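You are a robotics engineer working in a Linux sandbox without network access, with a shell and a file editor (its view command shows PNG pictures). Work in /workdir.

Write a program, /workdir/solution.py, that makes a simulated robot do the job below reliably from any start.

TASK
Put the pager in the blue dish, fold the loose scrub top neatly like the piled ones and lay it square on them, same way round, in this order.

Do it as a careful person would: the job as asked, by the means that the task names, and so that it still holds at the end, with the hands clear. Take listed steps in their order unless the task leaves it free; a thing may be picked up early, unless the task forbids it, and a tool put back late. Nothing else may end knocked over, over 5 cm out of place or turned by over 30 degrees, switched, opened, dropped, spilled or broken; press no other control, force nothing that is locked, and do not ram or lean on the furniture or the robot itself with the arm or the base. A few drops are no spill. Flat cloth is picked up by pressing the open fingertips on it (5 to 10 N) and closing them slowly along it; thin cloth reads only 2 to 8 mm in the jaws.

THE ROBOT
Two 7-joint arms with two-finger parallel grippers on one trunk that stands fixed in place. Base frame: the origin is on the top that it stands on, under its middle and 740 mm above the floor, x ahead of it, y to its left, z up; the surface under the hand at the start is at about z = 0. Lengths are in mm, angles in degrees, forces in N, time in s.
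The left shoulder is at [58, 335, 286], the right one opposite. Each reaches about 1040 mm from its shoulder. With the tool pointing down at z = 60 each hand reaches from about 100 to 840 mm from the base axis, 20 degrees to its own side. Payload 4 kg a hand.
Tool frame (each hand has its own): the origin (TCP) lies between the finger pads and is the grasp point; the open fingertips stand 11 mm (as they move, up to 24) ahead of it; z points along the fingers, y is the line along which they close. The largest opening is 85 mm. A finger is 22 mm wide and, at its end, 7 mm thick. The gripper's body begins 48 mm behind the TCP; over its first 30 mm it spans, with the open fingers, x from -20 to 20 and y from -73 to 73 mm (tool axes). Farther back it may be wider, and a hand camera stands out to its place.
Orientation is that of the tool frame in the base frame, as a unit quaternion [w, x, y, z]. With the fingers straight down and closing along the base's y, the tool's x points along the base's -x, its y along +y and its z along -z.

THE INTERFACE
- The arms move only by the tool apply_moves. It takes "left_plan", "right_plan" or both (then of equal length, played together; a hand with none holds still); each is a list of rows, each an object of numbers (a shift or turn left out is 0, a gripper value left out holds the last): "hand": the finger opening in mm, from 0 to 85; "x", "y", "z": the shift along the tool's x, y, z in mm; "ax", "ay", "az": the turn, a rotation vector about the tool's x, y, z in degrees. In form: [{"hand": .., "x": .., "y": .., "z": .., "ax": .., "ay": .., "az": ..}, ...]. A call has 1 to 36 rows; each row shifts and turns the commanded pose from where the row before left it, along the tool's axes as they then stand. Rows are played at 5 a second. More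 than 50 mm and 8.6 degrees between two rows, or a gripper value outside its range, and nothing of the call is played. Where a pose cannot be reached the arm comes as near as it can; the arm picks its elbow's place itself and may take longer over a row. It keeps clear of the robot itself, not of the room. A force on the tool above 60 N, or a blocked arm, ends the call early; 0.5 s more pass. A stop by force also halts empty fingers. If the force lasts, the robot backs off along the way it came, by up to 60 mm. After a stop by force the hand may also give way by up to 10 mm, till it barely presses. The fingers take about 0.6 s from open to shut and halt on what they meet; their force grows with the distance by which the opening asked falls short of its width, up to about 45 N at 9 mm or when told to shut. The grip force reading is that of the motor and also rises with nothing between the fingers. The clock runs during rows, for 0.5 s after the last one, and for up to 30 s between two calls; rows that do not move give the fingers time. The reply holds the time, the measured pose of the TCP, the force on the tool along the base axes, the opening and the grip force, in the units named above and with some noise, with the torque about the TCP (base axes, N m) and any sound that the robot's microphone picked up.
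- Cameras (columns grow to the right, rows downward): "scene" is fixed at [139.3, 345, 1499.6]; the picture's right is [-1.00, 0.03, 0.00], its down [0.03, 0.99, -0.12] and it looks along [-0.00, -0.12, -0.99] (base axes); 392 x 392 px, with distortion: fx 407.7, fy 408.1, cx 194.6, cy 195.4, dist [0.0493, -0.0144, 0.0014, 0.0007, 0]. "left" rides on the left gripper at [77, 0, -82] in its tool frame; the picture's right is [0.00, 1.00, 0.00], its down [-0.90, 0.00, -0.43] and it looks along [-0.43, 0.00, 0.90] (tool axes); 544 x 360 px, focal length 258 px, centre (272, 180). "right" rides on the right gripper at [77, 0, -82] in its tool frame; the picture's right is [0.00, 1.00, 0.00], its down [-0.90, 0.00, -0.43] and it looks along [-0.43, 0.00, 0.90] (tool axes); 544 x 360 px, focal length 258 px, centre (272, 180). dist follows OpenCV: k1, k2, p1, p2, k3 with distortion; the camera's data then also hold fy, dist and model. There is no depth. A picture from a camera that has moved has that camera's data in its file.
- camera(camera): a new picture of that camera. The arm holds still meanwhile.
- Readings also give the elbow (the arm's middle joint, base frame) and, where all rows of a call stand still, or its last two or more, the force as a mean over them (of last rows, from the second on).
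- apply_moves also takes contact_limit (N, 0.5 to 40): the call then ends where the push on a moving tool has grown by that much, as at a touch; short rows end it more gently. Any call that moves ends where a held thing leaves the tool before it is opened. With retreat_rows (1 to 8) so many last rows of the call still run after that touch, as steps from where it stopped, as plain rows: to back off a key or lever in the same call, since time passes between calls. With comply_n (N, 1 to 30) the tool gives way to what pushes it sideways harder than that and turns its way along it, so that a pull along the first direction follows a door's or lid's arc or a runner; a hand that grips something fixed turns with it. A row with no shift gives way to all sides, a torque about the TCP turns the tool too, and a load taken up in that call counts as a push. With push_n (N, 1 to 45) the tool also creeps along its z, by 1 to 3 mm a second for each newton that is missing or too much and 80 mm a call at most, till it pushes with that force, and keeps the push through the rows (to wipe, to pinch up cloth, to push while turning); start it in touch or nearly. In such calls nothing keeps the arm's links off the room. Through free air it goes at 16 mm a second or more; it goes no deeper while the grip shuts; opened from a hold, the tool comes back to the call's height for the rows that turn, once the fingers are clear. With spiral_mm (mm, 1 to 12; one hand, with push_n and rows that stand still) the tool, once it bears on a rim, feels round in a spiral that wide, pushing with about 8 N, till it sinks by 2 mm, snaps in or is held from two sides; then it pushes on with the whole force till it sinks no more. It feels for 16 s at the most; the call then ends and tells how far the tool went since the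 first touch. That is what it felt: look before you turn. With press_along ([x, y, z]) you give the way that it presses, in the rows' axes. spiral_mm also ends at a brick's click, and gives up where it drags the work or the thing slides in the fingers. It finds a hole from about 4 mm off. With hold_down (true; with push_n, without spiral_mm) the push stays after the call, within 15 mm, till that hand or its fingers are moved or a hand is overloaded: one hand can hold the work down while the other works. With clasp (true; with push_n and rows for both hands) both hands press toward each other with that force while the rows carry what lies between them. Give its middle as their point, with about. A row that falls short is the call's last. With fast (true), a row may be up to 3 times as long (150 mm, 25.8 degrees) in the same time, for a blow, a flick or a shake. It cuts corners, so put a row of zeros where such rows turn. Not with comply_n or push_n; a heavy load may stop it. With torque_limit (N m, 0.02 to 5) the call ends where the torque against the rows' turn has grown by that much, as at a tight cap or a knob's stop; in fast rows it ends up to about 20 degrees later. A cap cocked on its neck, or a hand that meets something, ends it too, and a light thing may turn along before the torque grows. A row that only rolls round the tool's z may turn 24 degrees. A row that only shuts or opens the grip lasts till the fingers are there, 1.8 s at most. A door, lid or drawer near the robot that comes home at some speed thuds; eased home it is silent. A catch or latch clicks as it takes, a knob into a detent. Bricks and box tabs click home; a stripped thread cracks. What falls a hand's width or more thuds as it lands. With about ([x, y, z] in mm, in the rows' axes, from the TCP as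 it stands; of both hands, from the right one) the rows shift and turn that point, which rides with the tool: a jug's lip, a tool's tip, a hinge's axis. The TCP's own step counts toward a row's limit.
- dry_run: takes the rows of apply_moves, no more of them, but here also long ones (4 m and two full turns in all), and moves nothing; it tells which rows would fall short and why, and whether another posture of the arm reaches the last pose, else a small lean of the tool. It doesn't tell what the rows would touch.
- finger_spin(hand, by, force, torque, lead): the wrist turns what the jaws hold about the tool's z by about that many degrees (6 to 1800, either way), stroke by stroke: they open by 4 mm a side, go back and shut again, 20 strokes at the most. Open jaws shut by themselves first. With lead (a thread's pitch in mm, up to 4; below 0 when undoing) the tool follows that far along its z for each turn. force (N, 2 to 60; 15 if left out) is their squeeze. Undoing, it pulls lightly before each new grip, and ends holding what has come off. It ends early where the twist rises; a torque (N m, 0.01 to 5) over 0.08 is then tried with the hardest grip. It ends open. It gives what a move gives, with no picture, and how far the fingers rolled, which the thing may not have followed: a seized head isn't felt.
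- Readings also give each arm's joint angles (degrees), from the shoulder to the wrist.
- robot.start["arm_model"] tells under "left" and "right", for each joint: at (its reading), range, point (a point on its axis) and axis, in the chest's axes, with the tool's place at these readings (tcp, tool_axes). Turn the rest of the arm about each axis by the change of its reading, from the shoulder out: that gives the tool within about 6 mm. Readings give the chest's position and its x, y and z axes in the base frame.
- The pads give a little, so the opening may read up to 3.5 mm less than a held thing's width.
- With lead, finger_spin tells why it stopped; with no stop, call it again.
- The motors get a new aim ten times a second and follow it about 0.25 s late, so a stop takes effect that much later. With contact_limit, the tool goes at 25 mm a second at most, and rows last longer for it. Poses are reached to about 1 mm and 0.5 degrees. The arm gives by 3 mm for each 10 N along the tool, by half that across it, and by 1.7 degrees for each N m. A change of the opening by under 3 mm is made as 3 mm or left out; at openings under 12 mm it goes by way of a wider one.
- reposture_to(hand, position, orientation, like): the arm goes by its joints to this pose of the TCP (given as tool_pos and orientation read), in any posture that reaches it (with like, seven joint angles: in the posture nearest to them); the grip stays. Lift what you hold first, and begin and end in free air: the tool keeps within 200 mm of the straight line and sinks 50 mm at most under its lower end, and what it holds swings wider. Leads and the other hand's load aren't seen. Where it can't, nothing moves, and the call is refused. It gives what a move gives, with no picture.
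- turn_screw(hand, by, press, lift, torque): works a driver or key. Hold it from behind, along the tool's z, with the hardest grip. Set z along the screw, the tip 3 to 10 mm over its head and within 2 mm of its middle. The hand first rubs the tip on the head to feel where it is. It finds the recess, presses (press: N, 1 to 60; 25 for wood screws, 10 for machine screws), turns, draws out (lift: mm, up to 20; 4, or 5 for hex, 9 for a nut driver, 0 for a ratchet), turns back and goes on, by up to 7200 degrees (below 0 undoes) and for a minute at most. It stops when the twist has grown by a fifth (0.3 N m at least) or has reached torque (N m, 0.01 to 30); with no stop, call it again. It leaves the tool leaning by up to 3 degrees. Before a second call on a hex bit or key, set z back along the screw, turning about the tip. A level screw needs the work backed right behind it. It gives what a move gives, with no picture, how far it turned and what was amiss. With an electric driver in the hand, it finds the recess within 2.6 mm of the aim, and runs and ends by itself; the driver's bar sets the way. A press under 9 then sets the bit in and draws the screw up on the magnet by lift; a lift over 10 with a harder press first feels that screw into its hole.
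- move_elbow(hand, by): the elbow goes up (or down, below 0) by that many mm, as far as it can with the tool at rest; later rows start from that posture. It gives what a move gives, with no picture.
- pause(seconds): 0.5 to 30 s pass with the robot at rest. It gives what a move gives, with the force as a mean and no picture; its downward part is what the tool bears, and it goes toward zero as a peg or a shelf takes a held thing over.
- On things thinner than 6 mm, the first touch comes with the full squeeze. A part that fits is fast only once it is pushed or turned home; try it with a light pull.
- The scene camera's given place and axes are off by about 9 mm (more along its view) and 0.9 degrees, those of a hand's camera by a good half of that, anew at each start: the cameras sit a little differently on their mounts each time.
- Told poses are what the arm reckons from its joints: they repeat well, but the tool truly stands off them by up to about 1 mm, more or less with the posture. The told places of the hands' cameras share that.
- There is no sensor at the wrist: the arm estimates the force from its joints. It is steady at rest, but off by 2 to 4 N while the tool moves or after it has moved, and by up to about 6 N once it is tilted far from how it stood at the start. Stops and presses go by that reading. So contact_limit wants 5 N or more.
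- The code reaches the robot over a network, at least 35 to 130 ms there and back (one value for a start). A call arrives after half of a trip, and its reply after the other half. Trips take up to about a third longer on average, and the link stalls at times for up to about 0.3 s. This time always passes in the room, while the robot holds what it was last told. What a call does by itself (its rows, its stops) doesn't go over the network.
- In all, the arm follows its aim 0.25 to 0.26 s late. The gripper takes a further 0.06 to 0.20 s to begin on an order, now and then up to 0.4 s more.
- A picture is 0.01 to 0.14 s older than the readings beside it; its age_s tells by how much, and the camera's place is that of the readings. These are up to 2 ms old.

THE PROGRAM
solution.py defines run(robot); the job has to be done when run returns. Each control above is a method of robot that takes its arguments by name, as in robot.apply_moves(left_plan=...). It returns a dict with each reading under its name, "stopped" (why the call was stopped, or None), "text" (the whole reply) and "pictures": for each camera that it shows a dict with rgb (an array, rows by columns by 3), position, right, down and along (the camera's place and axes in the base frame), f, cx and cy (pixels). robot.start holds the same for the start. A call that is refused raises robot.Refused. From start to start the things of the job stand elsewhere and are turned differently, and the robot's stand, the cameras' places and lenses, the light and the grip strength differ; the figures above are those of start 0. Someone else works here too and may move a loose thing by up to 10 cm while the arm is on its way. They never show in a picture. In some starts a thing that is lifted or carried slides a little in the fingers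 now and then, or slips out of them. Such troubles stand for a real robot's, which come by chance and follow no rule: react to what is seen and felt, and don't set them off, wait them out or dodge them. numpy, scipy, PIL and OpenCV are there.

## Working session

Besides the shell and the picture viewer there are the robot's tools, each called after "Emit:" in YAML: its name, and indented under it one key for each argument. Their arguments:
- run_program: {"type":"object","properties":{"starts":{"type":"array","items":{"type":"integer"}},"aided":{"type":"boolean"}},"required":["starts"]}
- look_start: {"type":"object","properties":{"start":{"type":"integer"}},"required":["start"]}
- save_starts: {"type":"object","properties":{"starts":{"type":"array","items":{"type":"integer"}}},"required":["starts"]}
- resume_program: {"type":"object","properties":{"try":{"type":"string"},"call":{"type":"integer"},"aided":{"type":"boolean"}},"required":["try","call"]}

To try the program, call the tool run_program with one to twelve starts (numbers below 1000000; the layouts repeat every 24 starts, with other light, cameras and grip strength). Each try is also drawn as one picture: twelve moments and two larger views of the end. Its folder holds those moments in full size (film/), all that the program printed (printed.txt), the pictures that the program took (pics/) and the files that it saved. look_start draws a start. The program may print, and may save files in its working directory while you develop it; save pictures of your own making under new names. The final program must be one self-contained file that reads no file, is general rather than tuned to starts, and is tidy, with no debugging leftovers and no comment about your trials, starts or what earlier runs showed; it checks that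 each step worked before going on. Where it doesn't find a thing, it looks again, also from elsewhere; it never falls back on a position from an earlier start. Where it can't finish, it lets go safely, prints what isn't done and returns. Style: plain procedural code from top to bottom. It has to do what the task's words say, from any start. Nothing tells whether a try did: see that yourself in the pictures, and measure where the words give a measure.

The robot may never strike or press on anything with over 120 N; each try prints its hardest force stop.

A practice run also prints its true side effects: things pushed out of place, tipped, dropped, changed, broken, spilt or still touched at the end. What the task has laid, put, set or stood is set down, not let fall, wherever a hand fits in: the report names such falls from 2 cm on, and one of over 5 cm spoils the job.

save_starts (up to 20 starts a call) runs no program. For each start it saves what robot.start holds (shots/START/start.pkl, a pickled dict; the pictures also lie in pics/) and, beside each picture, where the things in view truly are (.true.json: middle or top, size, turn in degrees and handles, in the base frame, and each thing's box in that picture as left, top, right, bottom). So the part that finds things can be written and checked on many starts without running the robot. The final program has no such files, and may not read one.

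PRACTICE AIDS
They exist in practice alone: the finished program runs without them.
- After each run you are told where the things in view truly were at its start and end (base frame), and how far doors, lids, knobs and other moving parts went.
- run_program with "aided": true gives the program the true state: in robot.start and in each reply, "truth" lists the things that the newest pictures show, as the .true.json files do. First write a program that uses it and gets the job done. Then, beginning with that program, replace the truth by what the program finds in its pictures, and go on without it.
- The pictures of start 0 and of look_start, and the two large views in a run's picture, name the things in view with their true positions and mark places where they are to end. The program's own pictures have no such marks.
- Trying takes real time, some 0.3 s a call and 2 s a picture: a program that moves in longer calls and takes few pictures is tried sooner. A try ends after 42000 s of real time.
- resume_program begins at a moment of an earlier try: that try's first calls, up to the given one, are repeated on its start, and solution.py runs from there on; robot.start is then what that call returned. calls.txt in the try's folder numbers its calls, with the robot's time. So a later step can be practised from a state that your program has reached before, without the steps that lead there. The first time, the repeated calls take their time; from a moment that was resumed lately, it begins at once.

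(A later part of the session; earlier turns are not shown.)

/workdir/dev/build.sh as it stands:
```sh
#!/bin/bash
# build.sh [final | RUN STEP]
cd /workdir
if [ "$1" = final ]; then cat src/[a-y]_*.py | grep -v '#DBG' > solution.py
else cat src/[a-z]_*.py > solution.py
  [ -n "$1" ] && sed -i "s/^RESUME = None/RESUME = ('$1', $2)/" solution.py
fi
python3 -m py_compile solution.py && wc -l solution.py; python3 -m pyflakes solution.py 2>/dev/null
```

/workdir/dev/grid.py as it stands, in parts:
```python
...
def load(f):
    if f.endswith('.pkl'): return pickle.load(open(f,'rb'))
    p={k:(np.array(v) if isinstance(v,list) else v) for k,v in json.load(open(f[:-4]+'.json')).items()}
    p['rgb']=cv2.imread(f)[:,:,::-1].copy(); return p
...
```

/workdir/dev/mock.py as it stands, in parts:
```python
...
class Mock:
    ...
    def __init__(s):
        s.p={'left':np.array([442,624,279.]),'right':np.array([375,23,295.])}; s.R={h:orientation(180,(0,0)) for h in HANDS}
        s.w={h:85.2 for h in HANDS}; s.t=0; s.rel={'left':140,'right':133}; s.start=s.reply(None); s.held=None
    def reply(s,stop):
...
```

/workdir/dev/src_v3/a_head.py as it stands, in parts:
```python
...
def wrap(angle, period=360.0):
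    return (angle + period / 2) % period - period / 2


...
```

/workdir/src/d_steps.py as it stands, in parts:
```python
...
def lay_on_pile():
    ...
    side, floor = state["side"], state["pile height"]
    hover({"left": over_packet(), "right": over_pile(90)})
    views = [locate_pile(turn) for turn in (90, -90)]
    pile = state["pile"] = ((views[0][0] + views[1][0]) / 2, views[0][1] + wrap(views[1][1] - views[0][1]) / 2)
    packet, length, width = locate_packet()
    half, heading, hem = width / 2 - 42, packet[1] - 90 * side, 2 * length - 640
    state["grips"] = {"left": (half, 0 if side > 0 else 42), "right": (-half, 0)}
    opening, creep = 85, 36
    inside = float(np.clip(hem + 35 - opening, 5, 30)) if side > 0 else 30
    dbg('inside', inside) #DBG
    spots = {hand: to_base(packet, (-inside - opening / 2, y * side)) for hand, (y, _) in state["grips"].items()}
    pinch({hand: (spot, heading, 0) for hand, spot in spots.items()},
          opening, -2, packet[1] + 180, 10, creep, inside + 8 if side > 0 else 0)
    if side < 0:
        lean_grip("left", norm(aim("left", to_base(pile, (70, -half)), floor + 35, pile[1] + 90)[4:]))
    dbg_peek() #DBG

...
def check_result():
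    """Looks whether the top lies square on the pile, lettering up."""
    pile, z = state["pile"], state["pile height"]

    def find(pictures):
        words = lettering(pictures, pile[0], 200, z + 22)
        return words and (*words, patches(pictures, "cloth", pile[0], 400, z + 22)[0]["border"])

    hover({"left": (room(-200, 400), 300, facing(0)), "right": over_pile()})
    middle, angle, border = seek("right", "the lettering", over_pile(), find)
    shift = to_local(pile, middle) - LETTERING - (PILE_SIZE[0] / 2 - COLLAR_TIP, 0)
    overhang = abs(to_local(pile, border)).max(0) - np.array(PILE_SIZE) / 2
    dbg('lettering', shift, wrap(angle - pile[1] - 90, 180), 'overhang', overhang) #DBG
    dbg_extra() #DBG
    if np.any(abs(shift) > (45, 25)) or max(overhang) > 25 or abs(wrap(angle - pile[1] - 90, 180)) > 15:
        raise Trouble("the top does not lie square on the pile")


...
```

Emit:
resume_program:
  try: "070_start307"
  call: 97
  aided: true

```text
start 307: the program ran to its end; ended at 267 s after 23 calls; force stops 0; side effects: none; picture: runs/074_start307/film.png
truly, at the start (base frame, mm): pager middle [428.0, -456.0, 10.0], turned 155.0 degrees; dish top [46.0, 163.0, 4.0], turned 144.0 degrees; teal scrub top middle [305.0, -89.0, 7.0], its own corners (two of the hem, then the upper outer ends) [[371.0, 188.0, 2.0], [572.0, -265.0, 2.0], [575.0, -246.0, 5.0], [227.0, -84.0, 9.0]], the middle of its top edge [385.0, 88.0, 6.0], 49% lying open; folded teal scrub top middle [751.0, -487.0, 49.0], turned 151.0 degrees; folded teal scrub top middle [740.0, -487.0, 29.0], turned 152.0 degrees; folded teal scrub top middle [744.0, -497.0, 9.0], turned 149.0 degrees
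truly, at the end (base frame, mm): pager middle [47.0, 164.0, 14.0], turned -36.0 degrees; dish top [46.0, 164.0, 4.0], turned 144.0 degrees; teal scrub top middle [757.0, -469.0, 73.0], its own corners (two of the hem, then the upper outer ends) [[745.0, -567.0, 74.0], [670.0, -526.0, 84.0], [760.0, -546.0, 79.0], [826.0, -535.0, 68.0]], the middle of its top edge [670.0, -607.0, 61.0], 29% lying open; folded teal scrub top middle [751.0, -487.0, 49.0], turned 151.0 degrees; folded teal scrub top middle [740.0, -487.0, 29.0], turned 152.0 degrees; folded teal scrub top middle [744.0, -497.0, 9.0], turned 149.0 degrees; long red sample tube middle [1020.0, -529.0, 59.0], turned 135.0 degrees
The pager is in the dish and the folded top lies on the pile.
```

```bash
cd /workdir; cat runs/074_start307/log.txt; python3 dev/hmap.py 074_start307
sed -i "s/s.start=s.reply(None); s.held=None/s.start=dict(s.reply(None),pictures={}); s.held=None/" dev/mock.py; dev/build.sh; (python3 dev/mock.py; python3 dev/mock.py B 15; python3 dev/mock.py B 19) 2>&1 | tail -50
```

```text
== 9 x calls 0 t=227/86
  carried t=229/151  |l [629, -461, 149] w9.3 F[-1, 0, -1] j3=-3 |r [813, -570, 158] w9.9 F[-1, 0, 2] j3=1
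   SHORT left 9.5 0.9 [ 660. -438.  100.  -66.   37.  -48.] (49.7 76 -5.9 41.1 30.9 2 -12.2)
   SHORT right 12.2 0.6 [ 839. -535.   96.  -28.   21.    2.] (-18.9 66.7 -2.3 34.1 -6.8 59.6 -7.8)
   SHORT left 7.4 0.9 [ 615. -513.   97.  -68.   41.  -58.] (62 84.1 19.8 34.7 12.8 -8.3 -20.6)
   SHORT right 10.4 0.8 [ 801. -614.   85.  -28.   21.    2.] (-26.4 67.2 -4.8 38.5 -8.1 56.6 0.7)
  drawn t=236/338  |l [607, -492, 80] w85.2 F[1, 5, 6] j3=20 |r [797, -606, 78] w85.6 F[1, 3, 8] j3=-5
   TRUE H- (751 -556 77) H+ (673 -515 90) T+ (767 -536 78) T- (828 -532 66) neck (679 -586 60) top 109
   CORNERS ((-181 137 71) (-172 -150 61) (116 -147 64) (110 134 61)) neck (122 -14) H ((61 34) (63 -53)) 0.27
   SHORT right 7.5 0.3 [ 804. -606.  159.  -28.   21.    3.] (-26.2 64 -4.1 31.7 -7.8 66.8 -1.1)
   TRUE H- (750 -557 78) H+ (676 -517 90) T+ (767 -537 78) T- (828 -532 68) neck (677 -588 61) top 109
  mount right [ 2.1  1.2  5.4 -0.1]
  mount right [ 0.3  2.3  5.5 -0.9]
  slid t=251/421  |l [376, -14, 295] w84.9 F[0, -1, 2] j3=-5 |r [585, -555, 85] w0.0 F[1, 2, 6] j3=0
  slid t=259/511  |l [377, -14, 295] w84.9 F[0, -1, 2] j3=-5 |r [776, -660, 88] w0.0 F[2, 2, 5] j3=1
   TRUE H- (745 -567 74) H+ (670 -526 84) T+ (760 -546 79) T- (826 -535 68) neck (670 -607 61) top 104
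074_start307 81 height pct 5/50/95/99 [ 3.  19.5 39.  46.5] std 11.4
074_start307 91 height pct 5/50/95/99 [ 9.  24.  37.5 42. ] std 9.3
1335 solution.py
== 6 folding it across calls 61 t=108/5
  outline cloth moved [1.4 0.2] 0 share 1
neck [298.  168.2] 0
strip ([-660.5  135.5] [-660.5 -136.5]) ([-150.   139.5] [-150.  -140.5]) ([ -40.  -141.5] [ -70.  -141.5] [-100.  -140.5] [-130.  -140.5])
shoulders [[  -3.5  139.5]
 [  -3.5 -140.5]]
  pinch t=117/5  |l [173, 145, 28] w4 F[0, 0, 0] j3=0 |r [428, 136, 26] w4 F[0, 0, 0] j3=0
      ! right [ 571. -197.  139.] strain 0 lean 31 [ 0. -0.] rel 66
  carried t=123/5  |l [353, -56, 139] w4 F[0, 0, 0] j3=0 |r [571, -197, 139] w4 F[0, 0, 0] j3=0
mid-arc ([-70. 147.] [ -70. -129.]) [-2.  0.] [-381.2  223.6] -167.1
  carried t=126/6  |l [250, -232, 38] w4 F[0, 0, 0] j3=0 |r [470, -370, 38] w4 F[0, 0, 0] j3=0
== 7 turning the packet calls 76 t=129/6
turn 172
  slid t=137/6  |l [644, -43, 36] w60.0 F[0, 0, 0] j3=0 |r [476, -170, 36] w60.0 F[0, 0, 0] j3=0
== 8 laying it on the pile calls 80 t=138/6
      ! right [ 650. -465.  440.] strain 0 lean 17 [11. -3.] rel 163
  packet L 373 W 279 283 [[   2.5  143.5]
 [   1.5 -141.5]]
   untwist left [511. -94. 440. -49.  10. -11.] (0 0 0 0 0 0 5.583)
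   -> (0 0 0 0 0 0 5.583)
packet ([ 415.3 -229.4] -139) length 352.7 near [[  -2.5  142.5]
 [  -2.5 -141.5]]
inside 30
  pinch t=157/6  |l [431, -84, 21] w4 F[0, 0, 0] j3=0 |r [562, -235, 21] w4 F[0, 0, 0] j3=0
      ! left [422. -68.  26.] strain 0 lean 66 [ 44. -49.] rel 1
      ! left [422. -68.  26.] strain 0 lean 66 [ 44. -49.] rel 1
  leaned 66 t=161/6  |l [422, -68, 26] w4 F[0, 0, 0] j3=0 |r [562, -235, 21] w4 F[0, 0, 0] j3=0
      ! left [425. -72. 419.] strain 49 lean 64 [ 28. -31.] rel 1
  carried t=164/6  |l [425, -72, 419] w4 F[0, 0, 0] j3=0 |r [565, -232, 424] w4 F[0, 0, 0] j3=0
      ! left [ 582. -170.  449.] strain 0 lean 42 [ 30. -29.] rel 5
  carried t=166/6  |l [582, -170, 449] w4 F[0, 0, 0] j3=0 |r [739, -308, 452] w4 F[0, 0, 0] j3=0
      ! left [ 719. -281.  260.] strain 0 lean 52 [ 33. -31.] rel 14
      ! right [ 893. -386.  262.] strain 0 lean 46 [32. -4.] rel 39
  carried t=169/6  |l [719, -281, 260] w4 F[0, 0, 0] j3=0 |r [893, -386, 262] w4 F[0, 0, 0] j3=0
      ! left [ 634. -461.  148.] strain 0 lean 61 [ 35. -50.] rel 25
      ! right [ 812. -571.  158.] strain 0 lean 30 [18. -4.] rel 24
  carried t=171/6  |l [634, -461, 148] w4 F[0, 0, 0] j3=0 |r [812, -571, 158] w4 F[0, 0, 0] j3=0
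      ! left [ 654. -424.   91.] strain 0 lean 61 [ 35. -50.] rel 18
      ! left [ 607. -498.   85.] strain 0 lean 72 [ 41. -60.] rel 17
  drawn t=178/6  |l [607, -498, 85] w85.0 F[0, 0, 0] j3=0 |r [793, -615, 85] w85.0 F[0, 0, 0] j3=0
      ! left [ 607. -498.  165.] strain 0 lean 72 [ 41. -60.] rel 11
      ! left [381. -19. 300.] strain 0 lean 67 [-0.  0.] rel 46
  slid t=191/7  |l [381, -19, 300] w85.0 F[0, 0, 0] j3=0 |r [586, -558, 89] w4 F[0, 0, 0] j3=0
  slid t=197/7  |l [381, -19, 300] w85.0 F[0, 0, 0] j3=0 |r [774, -662, 91] w4 F[0, 0, 0] j3=0
== 9 checking that it lies square calls 118 t=198/7
      ! right [ 650. -465.  440.] strain 16 lean 16 [11. -3.] rel 163
lettering [-5.5 -2.3] -0.05393 overhang [-16.8   4.1]
      ! right [ 721. -395.  320.] strain 0 lean 10 [ 8. -0.] rel 161
      ! right [ 680. -510.  320.] strain 0 lean 7 [ 4. -2.] rel 167
The pager is in the dish and the folded top lies on the pile.
```

View /workdir/dev/t.png

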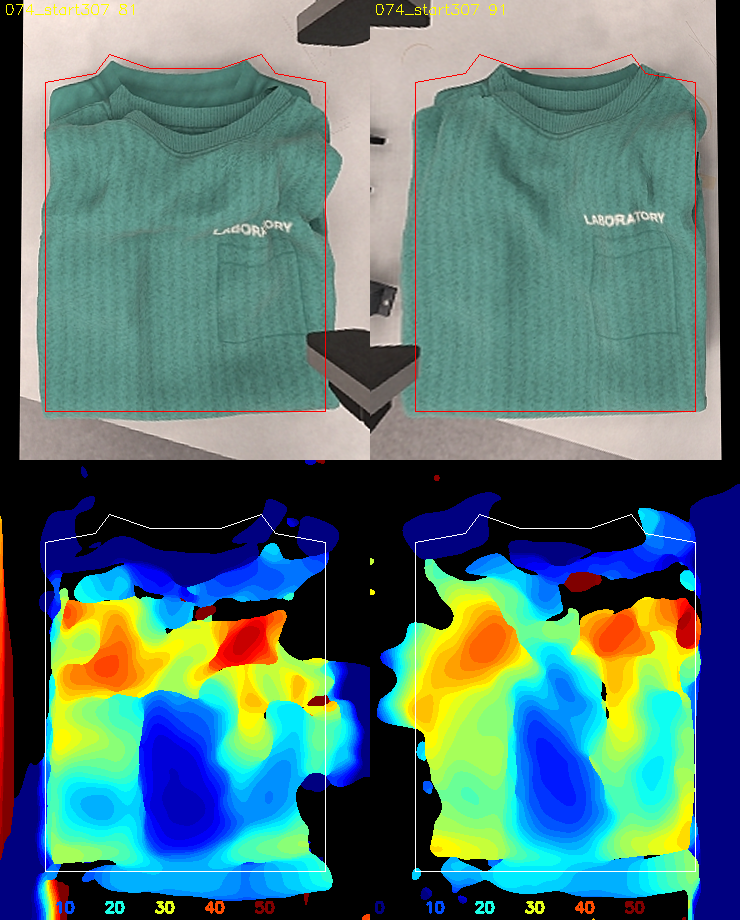

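```bash
cd /workdir; for a in "" "B 15" "B 3" "B 16"; do python3 dev/mock.py $a 2>&1 | tail -1; done; dev/build.sh final; awk 'length>120' solution.py; grep -n -i "dbg\|score'\]\|open(\|pickle\|start [0-9]" solution.py; grep -n "#" solution.py; cp solution.py dev/final_v4.py; rm -rf dev/src_v4; cp -r src dev/src_v4; cat dev/fin.py
```

```text
The pager is in the dish and the folded top lies on the pile.
The pager is in the dish and the folded top lies on the pile.
The pager is in the dish and the folded top lies on the pile.
The pager is in the dish and the folded top lies on the pile.
1229 solution.py
23:# The top's cut: x runs from the middle of the neck away from the hem, y to the left of that.
40:# ---------------------------------------------------------------- geometry
96:# ---------------------------------------------------------------- arms
97:# An aim is (x, y, z, heading, lean x, lean y): the fingers point down with the camera on the
98:# side of the heading, and are then leaned about their tips by so many degrees toward x and y.
341:# ---------------------------------------------------------------- pictures
526:# ---------------------------------------------------------------- finding the things
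668:# ---------------------------------------------------------------- looking
723:# ---------------------------------------------------------------- places
724:# In the room's frame x = 0 is the table's far edge and y = 0 the side of the pile.
725:# The top is folded in a lane along the robot's front: x = 0 is its near fold, y = 0 its hem.
779:# ---------------------------------------------------------------- the steps
"""fin.py RUN:x,y,yaw .. -> dev/t.png: last picture of a final-build run in the TRUE frame of the pile's top piece.
The camera's error is taken out with the picture of the bare pile from the same viewpoint."""
exec(open('/workdir/dev/off.py').read())
ims=[]
for arg in sys.argv[1:]:
    run,t=arg.split(':'); x,y,yaw=map(float,t.split(','))
    F=sorted(glob.glob(f'/workdir/runs/{run}/pics/*_right.png')); R=[raw(f) for f in F]
    E=[e for e in (mount_error(p,tool_of(p),85.2) for p in R[1:5]) if e is not None]; e=np.median(E,0)
    prep=lambda p: prepare(p,tool_of(p),85.2,e)
    last=R[-1]; d=[norm(p['position']-last['position'])+300*norm(p['right']-last['right']) for p in R[:-1]]
    near=[i for i in range(len(d)) if d[i]<40]
    true=(np.array([x,y]),yaw+90)
    seen=None
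    for i in near[::-1]:
        seen=find_pile([prep(R[i])],true[0],420,49)
        if seen is not None: break
    off=to_local(true,seen[0]); 
    if abs(wrap(seen[1]-true[1]))>90: true=(true[0],true[1]+180); off=-off
    frame=(to_base(seen,(-2.5,0)),true[1])          # box middle of the outline
    p=prep(last); z=float(os.environ.get('Z',68)); res=1.0
    X,Y=np.meshgrid(np.arange(230,-230,-res),np.arange(185,-185,-res),indexing='ij')
    cells=to_base(frame,np.stack([X,Y],-1))
    px=project(p,np.concatenate([cells,np.full(X.shape+(1,),z)],-1)).astype('f4')
    im=cv2.remap(p['rgb'],px[...,0],px[...,1],cv2.INTER_CUBIC).astype('f4'); im=np.clip(im*140/np.median(p['rgb'][...,1][p['cloth']>.5]),0,255).astype('u1')[...,::-1].copy()
    def box(pic,z):
        b=to_local(frame,patches([pic],'cloth',frame[0],400,z,1.0)[0]['border'])
        side=lambda s,a,c:np.median(b[(s*b[:,1]>100)&(b[:,0]>a)&(b[:,0]<c),1])
        return f"x {b[:,0].min():.0f}..{b[:,0].max():.0f} y {b[:,1].min():.0f}..{b[:,1].max():.0f} | fold {np.median(b[(b[:,0]<-140)&(abs(b[:,1])<110),0]):.0f} left {side(1,-160,-100):.0f}/{side(1,60,120):.0f} right {side(-1,-160,-100):.0f}/{side(-1,60,120):.0f} | L {np.ptp(b[:,0]):.0f} W {np.ptp(b[:,1]):.0f}"
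    print(run,'seen-true',off,'%.1f'%wrap(seen[1]-true[1])); print('   pile',box(prep(R[i]),49)); print('   end ',box(p,z))
    pts=np.array([[(185-b)/res,(230-a-2.5)/res] for a,b in PILE_OUTLINE]).astype('i4'); cv2.polylines(im,[pts],False,(0,0,255),1)
    cv2.putText(im,run,(4,14),0,.5,(0,255,255),1); ims.append(im)
cv2.imwrite('/workdir/dev/t.png',cv2.resize(np.hstack(ims),None,fx=1.4 if len(ims)<3 else 1,fy=1.4 if len(ims)<3 else 1,interpolation=cv2.INTER_CUBIC))
```

```bash
cd /workdir; cmp solution.py dev/final_v4.py && echo same; ls runs | tail -3
```

```text
same
072_start307
073_start307
074_start307
```

Emit:
run_program:
  starts: [310,311,312,313]

```text
start 310: the program ran to its end; ended at 221 s after 96 calls; force stops 0; side effects: none; picture: runs/075_start310/film.png
truly, at the start (base frame, mm): pager middle [78.0, -157.0, 10.0], turned -135.0 degrees; dish top [421.0, 606.0, 4.0], turned 59.0 degrees; teal scrub top middle [327.0, 241.0, 7.0], its own corners (two of the hem, then the upper outer ends) [[579.0, 374.0, 2.0], [370.0, -76.0, 2.0], [387.0, -66.0, 5.0], [279.0, 303.0, 9.0]], the middle of its top edge [513.0, 298.0, 6.0], 49% lying open; blue dish middle [421.0, 606.0, 13.0], turned 59.0 degrees; folded teal scrub top middle [400.0, -301.0, 49.0], turned 90.0 degrees; folded teal scrub top middle [391.0, -297.0, 29.0], turned 91.0 degrees
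truly, at the end (base frame, mm): pager middle [421.0, 608.0, 14.0], turned 59.0 degrees; teal scrub top middle [410.0, -309.0, 71.0], its own corners (two of the hem, then the upper outer ends) [[267.0, -366.0, 68.0], [272.0, -252.0, 68.0], [375.0, -338.0, 78.0], [314.0, -400.0, 68.0]], the middle of its top edge [235.0, -306.0, 61.0], 29% lying open; folded teal scrub top middle [400.0, -301.0, 49.0], turned 90.0 degrees; folded teal scrub top middle [391.0, -297.0, 29.0], turned 91.0 degrees; folded teal scrub top middle [384.0, -300.0, 9.0], turned 88.0 degrees
The pager is in the dish and the folded top lies on the pile.

start 311: the program ran to its end; ended at 226 s after 99 calls; force stops 0; side effects: none; picture: runs/075_start311/film.png
truly, at the start (base frame, mm): pager middle [174.0, -60.0, 10.0], turned 106.0 degrees; dish top [284.0, 668.0, 4.0], turned 72.0 degrees; teal scrub top middle [327.0, 241.0, 7.0], its own corners (two of the hem, then the upper outer ends) [[579.0, 374.0, 2.0], [370.0, -76.0, 2.0], [387.0, -66.0, 5.0], [279.0, 303.0, 9.0]], the middle of its top edge [513.0, 298.0, 6.0], 49% lying open; blue dish middle [284.0, 668.0, 13.0], turned 72.0 degrees
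truly, at the end (base frame, mm): pager middle [285.0, 671.0, 14.0], turned -108.0 degrees; dish top [284.0, 669.0, 4.0], turned 72.0 degrees; teal scrub top middle [411.0, -310.0, 71.0], its own corners (two of the hem, then the upper outer ends) [[280.0, -380.0, 73.0], [302.0, -233.0, 73.0], [384.0, -337.0, 64.0], [316.0, -425.0, 75.0]], the middle of its top edge [236.0, -300.0, 61.0], 30% lying open; folded teal scrub top middle [393.0, -304.0, 49.0], turned 88.0 degrees; folded teal scrub top middle [383.0, -298.0, 29.0], turned 89.0 degrees; folded teal scrub top middle [377.0, -300.0, 9.0], turned 87.0 degrees
The pager is in the dish and the folded top lies on the pile.

start 312: the program ran to its end; ended at 213 s after 97 calls; force stops 0; side effects: none; picture: runs/075_start312/film.png
truly, at the start (base frame, mm): pager middle [153.0, -58.0, 10.0], turned 83.0 degrees; dish top [181.0, 627.0, 4.0], turned 62.0 degrees; teal scrub top middle [327.0, 241.0, 7.0], its own corners (two of the hem, then the upper outer ends) [[579.0, 374.0, 2.0], [370.0, -76.0, 2.0], [387.0, -66.0, 5.0], [279.0, 303.0, 9.0]], the middle of its top edge [513.0, 298.0, 6.0], 49% lying open; blue dish middle [181.0, 627.0, 13.0], turned 62.0 degrees; folded teal scrub top middle [349.0, -310.0, 49.0], turned 95.0 degrees; folded teal scrub top middle [340.0, -312.0, 29.0], turned 96.0 degrees
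truly, at the end (base frame, mm): pager middle [181.0, 627.0, 14.0], turned -118.0 degrees; dish top [181.0, 627.0, 4.0], turned 62.0 degrees; teal scrub top middle [357.0, -318.0, 70.0], its own corners (two of the hem, then the upper outer ends) [[227.0, -387.0, 65.0], [237.0, -264.0, 69.0], [306.0, -365.0, 75.0], [271.0, -430.0, 71.0]], the middle of its top edge [181.0, -329.0, 61.0], 29% lying open; folded teal scrub top middle [349.0, -311.0, 49.0], turned 95.0 degrees; folded teal scrub top middle [340.0, -312.0, 29.0], turned 96.0 degrees; folded teal scrub top middle [334.0, -316.0, 9.0], turned 93.0 degrees
The pager is in the dish and the folded top lies on the pile.

start 313: the program ran to its end; ended at 264 s after 112 calls; force stops 0; side effects: none; picture: runs/075_start313/film.png
truly, at the start (base frame, mm): pager middle [182.0, -93.0, 10.0], turned 125.0 degrees; dish top [234.0, 628.0, 4.0], turned 78.0 degrees; teal scrub top middle [327.0, 241.0, 7.0], its own corners (two of the hem, then the upper outer ends) [[579.0, 374.0, 2.0], [370.0, -76.0, 2.0], [387.0, -66.0, 5.0], [279.0, 303.0, 9.0]], the middle of its top edge [513.0, 298.0, 6.0], 49% lying open; blue dish middle [234.0, 628.0, 13.0], turned 78.0 degrees; folded teal scrub top middle [379.0, -333.0, 49.0], turned 93.0 degrees; folded teal scrub top middle [369.0, -333.0, 29.0], turned 94.0 degrees; folded teal scrub top middle [364.0, -336.0, 9.0], turned 91.0 degrees
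truly, at the end (base frame, mm): pager middle [233.0, 630.0, 14.0], turned -102.0 degrees; dish top [234.0, 628.0, 4.0], turned 78.0 degrees; teal scrub top middle [411.0, -321.0, 75.0], its own corners (two of the hem, then the upper outer ends) [[460.0, -265.0, 60.0], [287.0, -271.0, 66.0], [381.0, -271.0, 62.0], [287.0, -453.0, 67.0]], the middle of its top edge [210.0, -330.0, 61.0], 29% lying open; folded teal scrub top middle [378.0, -333.0, 49.0], turned 93.0 degrees; folded teal scrub top middle [369.0, -333.0, 29.0], turned 94.0 degrees; folded teal scrub top middle [364.0, -336.0, 9.0], turned 91.0 degrees; long red sample tube middle [497.0, -545.0, 59.0], turned 90.0 degrees
Taking the top anew: it slipped out of the fingers.
The pager is in the dish and the folded top lies on the pile.
```

```bash
cd /workdir; python3 dev/fin.py 075_start310:400,-301,90 075_start311:393,-304,88 075_start312:349,-311,95 075_start313:378,-333,93; cat runs/075_start313/calls.txt | cut -c1-150 | sed -n 55,115p
```

```text
075_start310 seen-true [-1.1 -3.1] 0.9
   pile x -178..176 y -140..141 | fold -176 left 134/140 right -139/-137 | L 354 W 281
   end  x -176..183 y -148..153 | fold -172 left 152/149 right -144/-140 | L 359 W 301
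075_start311 seen-true [-0.4 -1.2] 1.3
   pile x -177..178 y -141..142 | fold -176 left 133/141 right -141/-137 | L 355 W 283
   end  x -187..181 y -156..154 | fold -183 left 146/152 right -152/-138 | L 368 W 310
075_start312 seen-true [ 3.1 -1.8] 0.5
   pile x -178..177 y -140..141 | fold -177 left 135/140 right -139/-139 | L 355 W 281
   end  x -172..185 y -146..154 | fold -170 left 151/152 right -145/-137 | L 358 W 300
075_start313 seen-true [-2.1 -2. ] 0.5
   pile x -178..177 y -139..141 | fold -176 left 135/140 right -139/-138 | L 354 W 280
   end  x -212..183 y -156..147 | fold -189 left 127/146 right -155/-135 | L 395 W 303
55 124.1 s camera
56 127.0 s apply_moves
57 131.1 s apply_moves
58 131.9 s apply_moves
59 133.5 s apply_moves
60 136.1 s apply_moves
61 138.2 s apply_moves
62 139.0 s apply_moves
63 140.2 s apply_moves
64 141.5 s apply_moves
65 143.6 s apply_moves
66 143.7 s camera
67 143.8 s camera
68 146.9 s apply_moves
69 155.0 s apply_moves
70 158.4 s apply_moves
71 159.5 s apply_moves
72 161.1 s apply_moves
73 162.1 s apply_moves
74 163.5 s apply_moves
75 163.6 s camera
76 163.7 s camera
77 167.9 s apply_moves
78 170.7 s apply_moves
79 179.3 s apply_moves
80 185.0 s apply_moves
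81 185.1 s camera
82 185.2 s camera
83 187.8 s apply_moves
84 189.0 s apply_moves
85 191.0 s apply_moves
86 192.7 s apply_moves
87 195.9 s apply_moves
88 198.0 s apply_moves
89 201.4 s apply_moves
90 202.4 s apply_moves
91 206.0 s apply_moves
92 209.7 s reposture_to
93 209.7 s camera
94 215.4 s apply_moves
95 215.5 s camera
96 215.6 s camera
97 220.2 s apply_moves
98 220.3 s camera
99 220.4 s camera
100 224.1 s apply_moves
101 227.9 s apply_moves
102 231.7 s apply_moves
103 233.8 s apply_moves
104 237.6 s apply_moves
105 240.9 s apply_moves
106 242.9 s apply_moves
107 245.6 s apply_moves
108 247.4 s apply_moves
109 252.9 s apply_moves
110 259.1 s reposture_to
111 263.5 s reposture_to
112 263.6 s camera
```

View /workdir/dev/t.png

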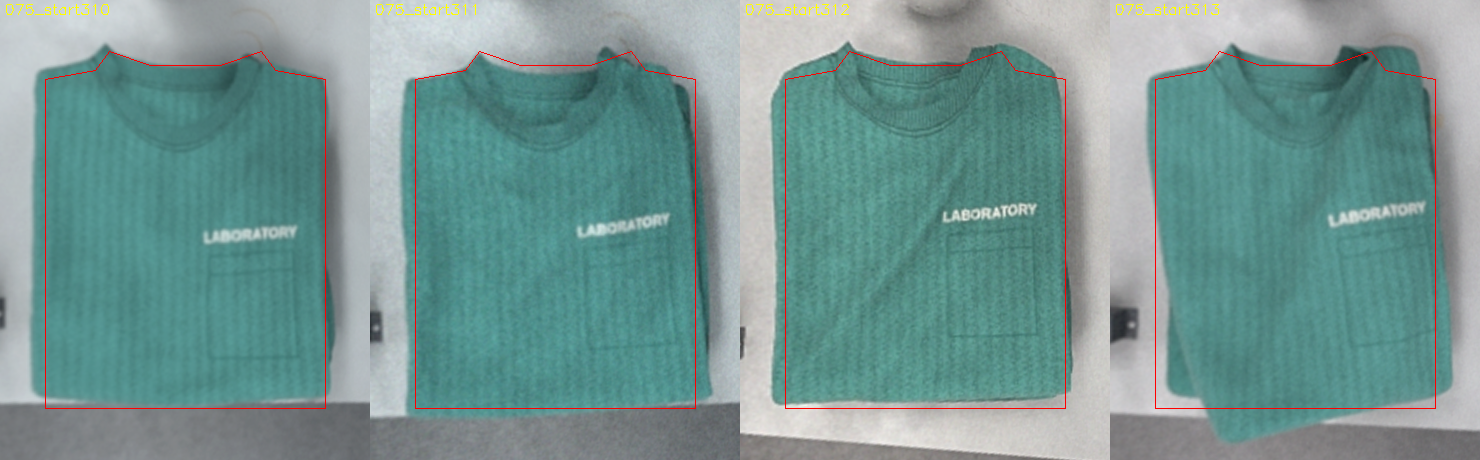

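View /workdir/runs/075_start313/film.png

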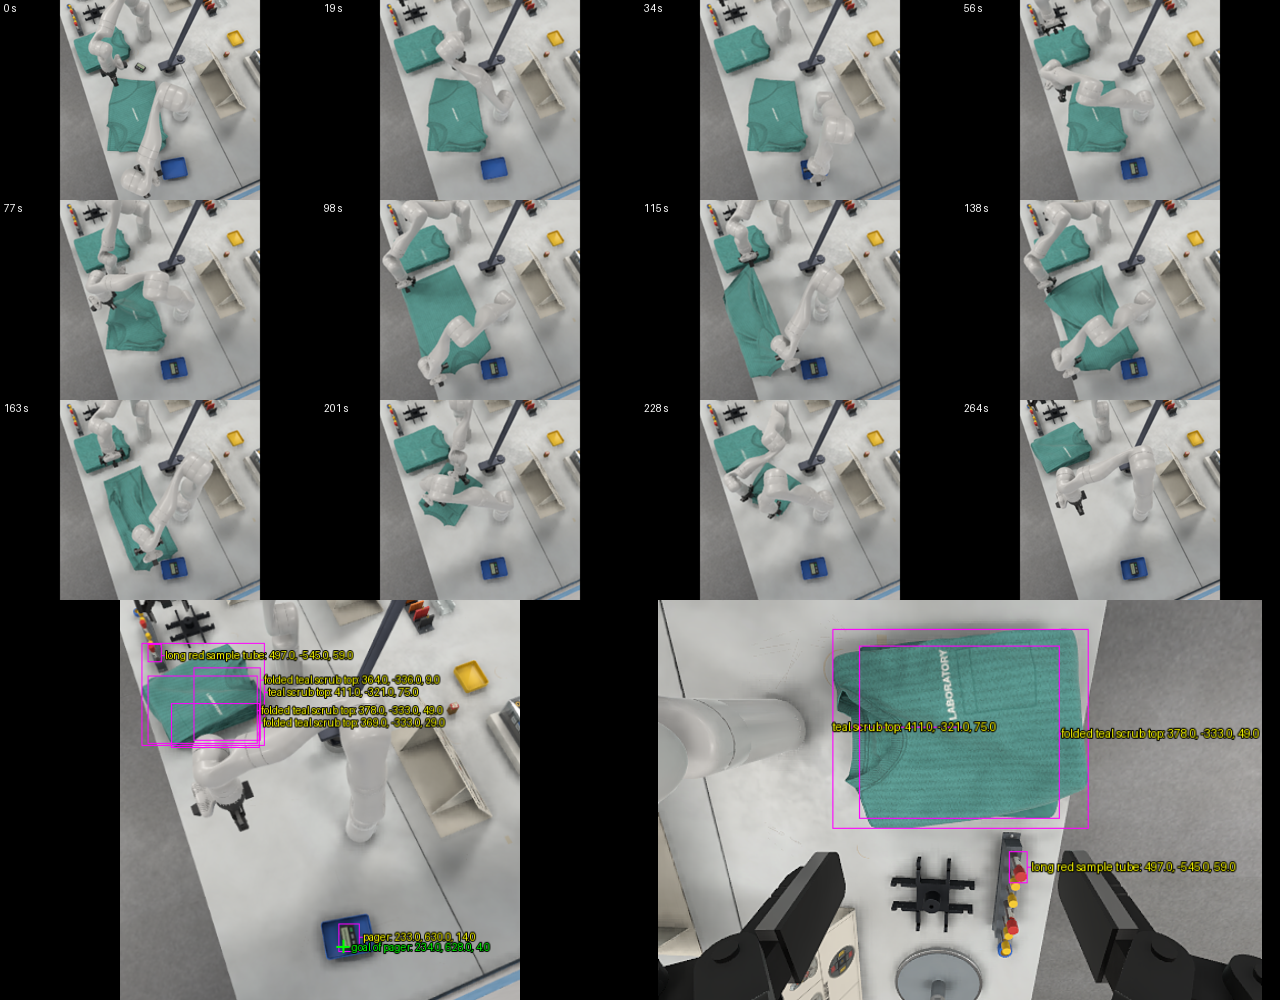

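```bash
cd /workdir; cat dev/pk.py dev/pk2.py dev/off.py; ls runs/075_start313/pics | grep png | tr '\n' ' '; ls runs/075_start313/film; python3 dev/pk.py 075_start310 075_start311 075_start312 075_start313; cp dev/t.png dev/u.png
```

```text
import sys; runs=sys.argv[1:]; sys.argv=['x']
exec(open('/workdir/dev/restate.py').read())
ims=[]
for run in runs:
    P=rebuild(run); os.chdir('/tmp')
    L=[q for q in P if q[1]=='left']; pic=L[-2][2]
    s=state['side']; guess=(room(-275,238),state['room'][1]+36) if s>0 else (room(-160,215),state['room'][1]+176)
    packet,length=find_packet([pic],guess)
    R=[q for q in P if q[1]=='right']
    sh=find_shoulders([L[-1][2],R[-2][2]],packet)
    piles=[find_pile([q[2]],state['pile'][0],420,47) for q in R[-4:-2]]
    print(run,'length %.0f'%length,'shoulders',sh.ravel(),'piles',[(p[0].round(),round(p[1],1)) for p in piles])
    X,Y=np.meshgrid(np.arange(60,-400,-1.),np.arange(185,-185,-1.),indexing='ij'); cells=to_base(packet,np.stack([X,Y],-1))
    px=project(pic,np.concatenate([cells,np.full(X.shape+(1,),12.)],-1)).astype('f4')
    im=cv2.remap(pic['rgb'],px[...,0],px[...,1],cv2.INTER_CUBIC).astype('f4'); im=np.clip(im*140/np.median(pic['rgb'][...,1][pic['cloth']>.5]),0,255).astype('u1')[...,::-1].copy()
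    cv2.putText(im,run,(4,14),0,.5,(0,0,255),1); ims.append(im)
cv2.imwrite('/workdir/dev/t.png',np.hstack(ims))
import sys; runs=sys.argv[1:]; sys.argv=['x']
exec(open('/workdir/dev/restate.py').read())
rows=[]
for run in runs:
    P=rebuild(run); os.chdir('/tmp')
    L=[q for q in P if q[1]=='left']; R=[q for q in P if q[1]=='right']
    def flat(pics,frame,xs,z):
        X,Y=np.meshgrid(xs,np.arange(200,-200,-1.),indexing='ij'); cells=to_base(frame,np.stack([X,Y],-1))
        for p in pics:
            for c in range(3): p['c%d'%c]=np.where(np.isnan(p['cloth']),np.nan,p['rgb'][...,c]*140./np.median(p['rgb'][...,1][p['cloth']>.5])).astype('f4')
        im=np.nan_to_num(np.stack([sample(pics,'c%d'%c,cells,z) for c in (2,1,0)],-1)).clip(0,255).astype('u1')
        im[:,[60,340]]=(0,0,255); return im
    guess=(room(-160,215),state['room'][1]+176); packet,length=find_packet([L[-2][2]],guess)
    body=(lane(135,666),facing(90))
    ims=[flat([L[-4][2],R[-6][2]],body,np.arange(60,-700,-1.),6), np.vstack([flat([L[-2][2]],packet,np.arange(60,-400,-1.),12),flat([L[-1][2],R[-2][2]],packet,np.arange(60,-240,-1.),10)])]
    cv2.putText(ims[0],run,(4,14),0,.5,(0,0,255),1); rows+=ims; print(run,'len',round(length),find_shoulders([L[-1][2],R[-2][2]],packet).ravel(), 'lane',state['lane'])
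cv2.imwrite('/workdir/dev/t.png',cv2.resize(np.hstack(rows),None,fx=.8,fy=.8,interpolation=cv2.INTER_AREA))
"""offline helpers: load saved pictures through the program's own vision"""
import sys,json,glob,pickle,numpy as np,cv2,os
np.set_printoptions(precision=1,suppress=True,linewidth=200)
for f in sorted(glob.glob('/workdir/src/[a-z]_*.py')): exec(compile(open(f).read(),f,'exec'))
TC=np.array([[0,1,0],[-.9026,0,-.4305],[-.4305,0,.9026]]).T
def raw(f):
    if f.endswith('.pkl'): return pickle.load(open(f,'rb'))
    p={k:(np.array(v) if isinstance(v,list) else v) for k,v in json.load(open(f[:-4]+'.json')).items()}
    p['rgb']=cv2.imread(f)[:,:,::-1].copy(); return p
def cam_axes(p): return np.stack([p['right'],p['down'],p['along']],1)
def mount(start,hand):
    p=start['pictures'][hand]; q=start[hand+'_orientation']; R=Rotation.from_quat([*q[1:],q[0]]).as_matrix()
    return R.T@(p['position']-np.array(start[hand+'_tool_pos'])),R.T@cam_axes(p)
def tool_of(p,m=(np.array([77,0,-82.]),TC)):
    R=cam_axes(p)@np.linalg.inv(m[1]); return p['position']-R@m[0],R
SURVEYS=[192,29,30,32,34,36,38,46,75,39,40,43]
def survey_pics(s,fix=True):
    out=[]
    for n in ('004_left','005_right'):
        p=raw(f'/workdir/runs/021_start{s}/pics/{n}.png'); pose=tool_of(p); p0=raw(f'/workdir/runs/021_start{s}/pics/000{n[3:]}.png'); e=mount_error(p0,tool_of(p0),85.2); e2=mount_error(p,pose,85.2)
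        q=prepare(p,pose,85.2,e if fix else np.zeros(4)); q['e']=e; q['e2']=e2; q['pose']=pose; out.append(q)
    return out
def truth(s):
    D={}
    for f in glob.glob(f'/workdir/shots/{s%24}/pics/*.true.json'):
        T=json.load(open(f)); T=T if isinstance(T,list) else T.get('things',T)
        for t in T: D[t['name']+(str(int(t['centre'][2])) if t['name'].startswith('folded') else '')]=t
    return D
def dbg(*a): print(*map(fmt,a))
def lookpic(f):
    p,pose,w,E=pickle.load(open(f,'rb')); return prepare(p,pose,w,np.median(E,0) if E else np.zeros(4))
000_left.png 000_right.png 000_scene.png 003_left.png 004_right.png 006_left.png 007_right.png 011_left.png 019_left.png 026_left.png 028_left.png 031_right.png 038_left.png 045_right.png 057_left.png 058_right.png 071_left.png 072_right.png 085_left.png 086_right.png 097_left.png 098_right.png 104_left.png 105_right.png 118_right.png 121_right.png 122_left.png 124_left.png 125_right.png 141_right.png 00_0s.png
01_19s.png
02_34s.png
03_56s.png
04_77s.png
05_98s.png
06_115s.png
07_138s.png
08_163s.png
09_201s.png
10_228s.png
11_264s.png
  packet L 371 W 298 291 [[  -0.5  147.5]
 [   6.5 -146.5]]
075_start310 length 352 shoulders [  -0.5  148.5    7.5 -148.5] piles [(array([ 399., -302.]), np.float64(180.6)), (array([ 401., -298.]), np.float64(180.8))]
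  packet L 375 W 298 284 [[   0.5  147.5]
 [   3.5 -143.5]]
075_start311 length 355 shoulders [  -3.5  146.5    1.5 -146.5] piles [(array([ 393., -302.]), np.float64(179.1)), (array([ 393., -303.]), np.float64(179.3))]
  packet L 378 W 285 286 [[   0.5  145.5]
 [   6.5 -144.5]]
075_start312 length 359 shoulders [  -0.5  147.5    1.5 -143.5] piles [(array([ 346., -310.]), np.float64(185.2)), (array([ 346., -310.]), np.float64(185.5))]
  packet L 390 W 295 297 [[   6.5  151.5]
 [  -0.5 -144.5]]
075_start313 length 371 shoulders [   2.5  147.5    0.5 -150.5] piles [(array([ 377., -330.]), np.float64(183.5)), (array([ 380., -331.]), np.float64(183.6))]
```

View /workdir/dev/u.png

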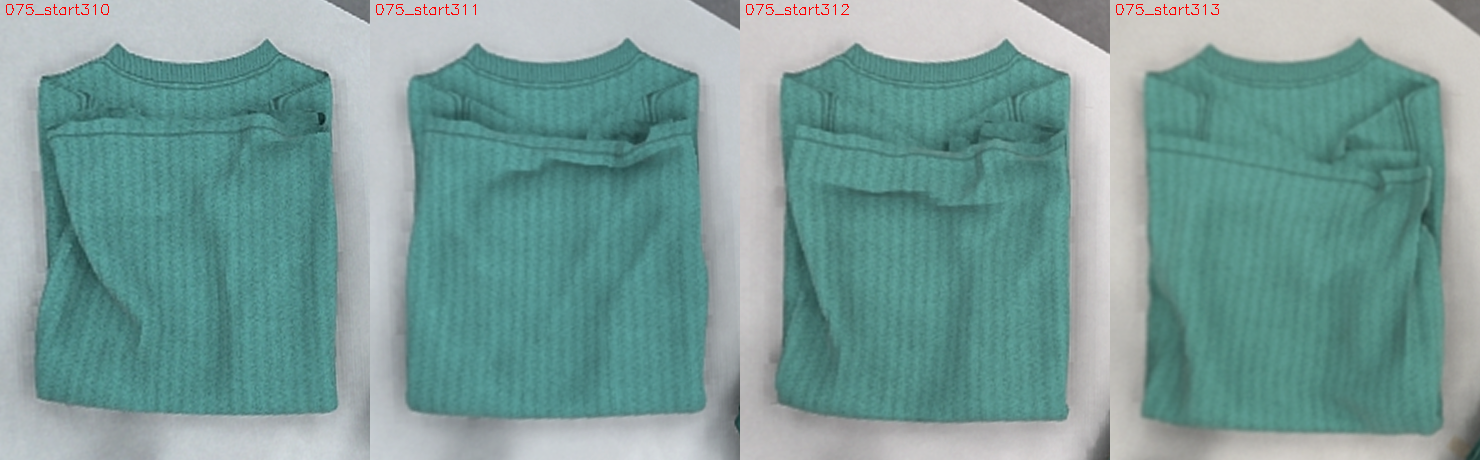

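```bash
cd /workdir; cat dev/restate.py; python3 - <<'EOF'
import cv2,numpy as np
d='/workdir/runs/075_start313/pics/'
rows=[np.hstack([cv2.imread(d+n+'.png') for n in r]) for r in (('086_right','098_right','105_right'),('085_left','097_left','104_left'))]
cv2.imwrite('/workdir/dev/t.png',cv2.convertScaleAbs(np.vstack(rows),alpha=1.2))
EOF
```

```text
"""restate.py RUN.. : rebuild state6.pk / state8.pk of a final-build run from its pictures (for debug resumes)"""
exec(open('/workdir/dev/off.py').read())
def pics_of(run):
    out=[]; E={'left':[],'right':[]}
    for f in sorted(glob.glob(f'/workdir/runs/{run}/pics/*.png')):
        h=f.split('_')[-1][:-4]
        if h=='scene' or '/000_' in f: continue
        p=raw(f); pose=tool_of(p)
        if len(E[h])<3:
            e=mount_error(p,pose,85.2)
            if e is not None: E[h].append(e)
        out.append((f.split('/')[-1],h,p,pose))
    return [(n,h,prepare(p,pose,85.2,np.median(E[h],0)),pose) for n,h,p,pose in out],E
def rebuild(run):
    P,E=pics_of(run); S=[P[0][2],P[1][2]]; state.clear()
    state['mount errors']=E; state['edge']=find_table_edge(S); pile=find_pile(S,(450,0),850,50) or find_pile([q[2] for q in P[2:4]],(450,0),850,50)
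    for n,h,p,pose in P[2:]:
        if h=='right' and 400<pose[0][2]<470:
            q=find_pile([p],pile[0],420,50)
            if q: pile=q; break
    set_room(state['edge'],pile); dish=find_dish(S,(450,0),850) or find_dish([q[2] for q in P[2:6]],(450,0),850)
    for n,h,p,pose in P[2:12]:
        if 200<pose[0][2]<240: dish=find_dish([p],dish[0] if dish else pose[0][:2],300) or dish
    state['dish']=dish; state['pile height']=57.5; set_lane(); state['body']=(lane(135,666),facing(90))
    return P
if __name__=='__main__' and sys.argv[0].endswith('restate.py'):
    for run in sys.argv[1:]:
        P=rebuild(run); print(run,state['lane'],state['side'],state['pile'])
        pickle.dump(dict(state),open(f'/workdir/runs/{run}/state6.pk','wb'))
        if state['side']<0: state['packet']=(room(-160,215),state['room'][1]+176)
        else: state['packet']=(room(-275,238),state['room'][1]+36)
        pickle.dump(dict(state),open(f'/workdir/runs/{run}/state8.pk','wb'))
```

View /workdir/dev/t.png

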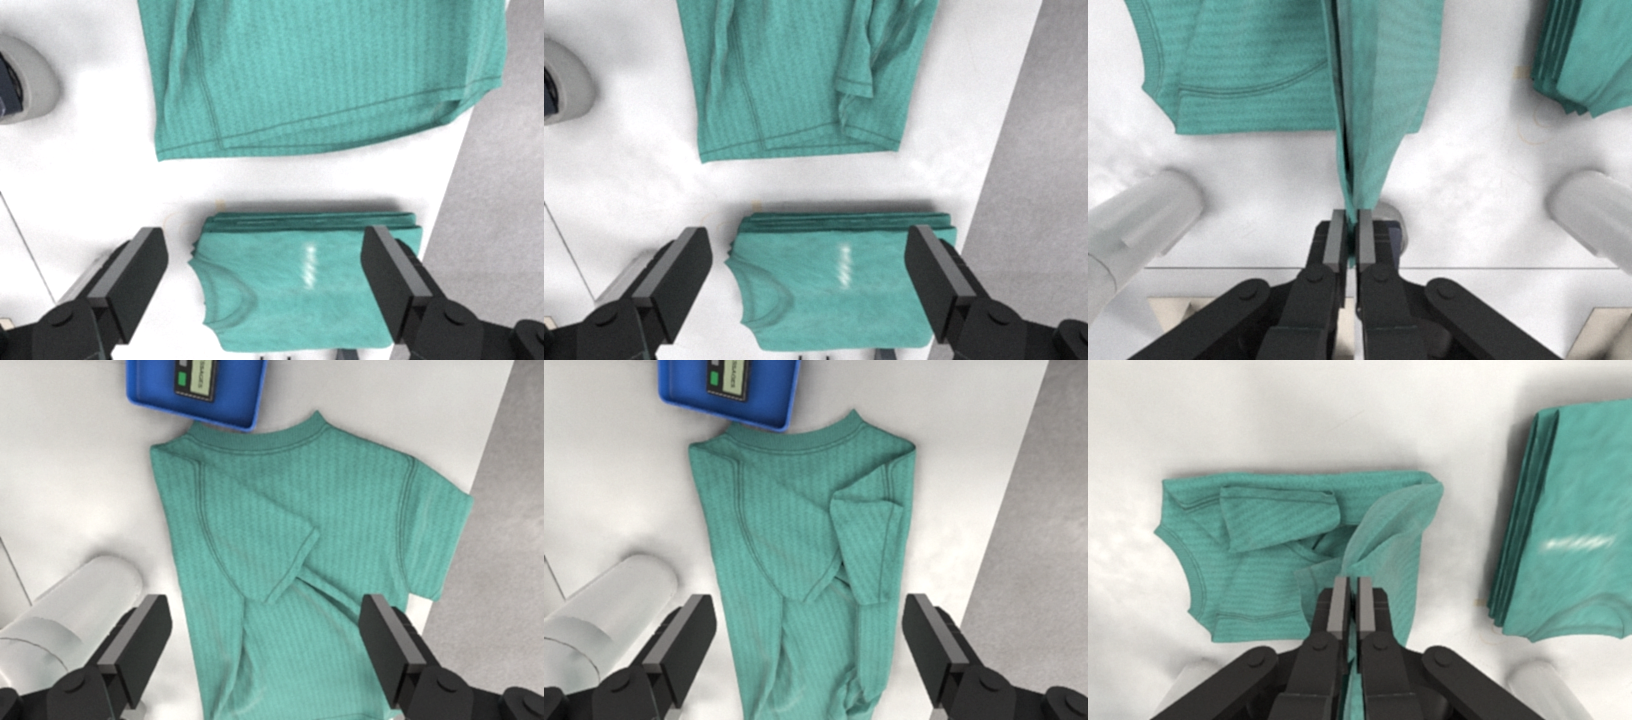

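```bash
cd /workdir; python3 - <<'EOF'
p='src/d_steps.py'; s=open(p).read()
old='np.clip(hem + 35 - opening, 5, 30)'; assert old in s
s=s.replace(old,'np.clip(hem + 35 - opening, 5, 52)')
old='if np.any(abs(shift) > (45, 25)) or max(overhang) > 25 or abs(wrap(angle - pile[1] - 90, 180)) > 15:'; assert old in s
s=s.replace(old,'if np.any(abs(shift) > (45, 25)) or max(overhang) > 21 or abs(wrap(angle - pile[1] - 90, 180)) > 12:')
open(p,'w').write(s)
EOF
python3 dev/restate.py 075_start313; python3 - <<'EOF'
import pickle
p='/workdir/runs/075_start313/state8.pk'; s=pickle.load(open(p,'rb')); s['pinches']={}; pickle.dump(s,open(p,'wb')); print({k:v for k,v in s.items() if k!='mount errors'})
EOF
dev/build.sh 075_start313 8
```

```text
075_start313 (array([ 170., -117.]), 1.0) 1 (array([ 379.9, -331.4]), np.float64(183.55406255718557))
{'edge': (array([599.98537842,   4.18875618]), np.float64(0.3999999999999997)), 'room': (array([ 601.21642149, -172.14230935]), np.float64(0.3999999999999997)), 'pile': (array([ 379.93089235, -331.43776792]), np.float64(183.55406255718557)), 'dish': (array([230.57696533, 624.88458252]), 168.69007110595703), 'pile height': 57.5, 'lane': (array([ 170., -117.]), 1.0), 'side': 1, 'body': (array([293.35613616, 551.25463984]), 91.0), 'packet': (array([324.5615831 ,  63.93204417]), np.float64(36.4)), 'pinches': {}}
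1335 solution.py
```

Emit:
resume_program:
  try: "075_start313"
  call: 90
  aided: true

```text
start 313: the program ran to its end; ended at 269 s after 29 calls; force stops 0; side effects: none; picture: runs/076_start313/film.png
truly, at the start (base frame, mm): pager middle [182.0, -93.0, 10.0], turned 125.0 degrees; dish top [234.0, 628.0, 4.0], turned 78.0 degrees; teal scrub top middle [327.0, 241.0, 7.0], its own corners (two of the hem, then the upper outer ends) [[579.0, 374.0, 2.0], [370.0, -76.0, 2.0], [387.0, -66.0, 5.0], [279.0, 303.0, 9.0]], the middle of its top edge [513.0, 298.0, 6.0], 49% lying open; blue dish middle [234.0, 628.0, 13.0], turned 78.0 degrees; folded teal scrub top middle [379.0, -333.0, 49.0], turned 93.0 degrees; folded teal scrub top middle [369.0, -333.0, 29.0], turned 94.0 degrees; folded teal scrub top middle [364.0, -336.0, 9.0], turned 91.0 degrees
truly, at the end (base frame, mm): pager middle [233.0, 630.0, 14.0], turned -102.0 degrees; dish top [234.0, 628.0, 4.0], turned 78.0 degrees; teal scrub top middle [406.0, -346.0, 73.0], its own corners (two of the hem, then the upper outer ends) [[347.0, -446.0, 65.0], [293.0, -275.0, 62.0], [348.0, -387.0, 75.0], [300.0, -459.0, 65.0]], the middle of its top edge [210.0, -332.0, 61.0], 30% lying open; folded teal scrub top middle [379.0, -333.0, 49.0], turned 93.0 degrees; folded teal scrub top middle [369.0, -333.0, 29.0], turned 94.0 degrees; folded teal scrub top middle [364.0, -336.0, 9.0], turned 91.0 degrees; long red sample tube middle [497.0, -545.0, 59.0], turned 90.0 degrees; short yellow sample tube middle [497.0, -583.0, 46.0], turned 90.0 degrees; short yellow sample tube middle [497.0, -621.0, 46.0], turned 90.0 degrees
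Stopped: the top does not lie square on the pile. Not done: checking that it lies square.
```

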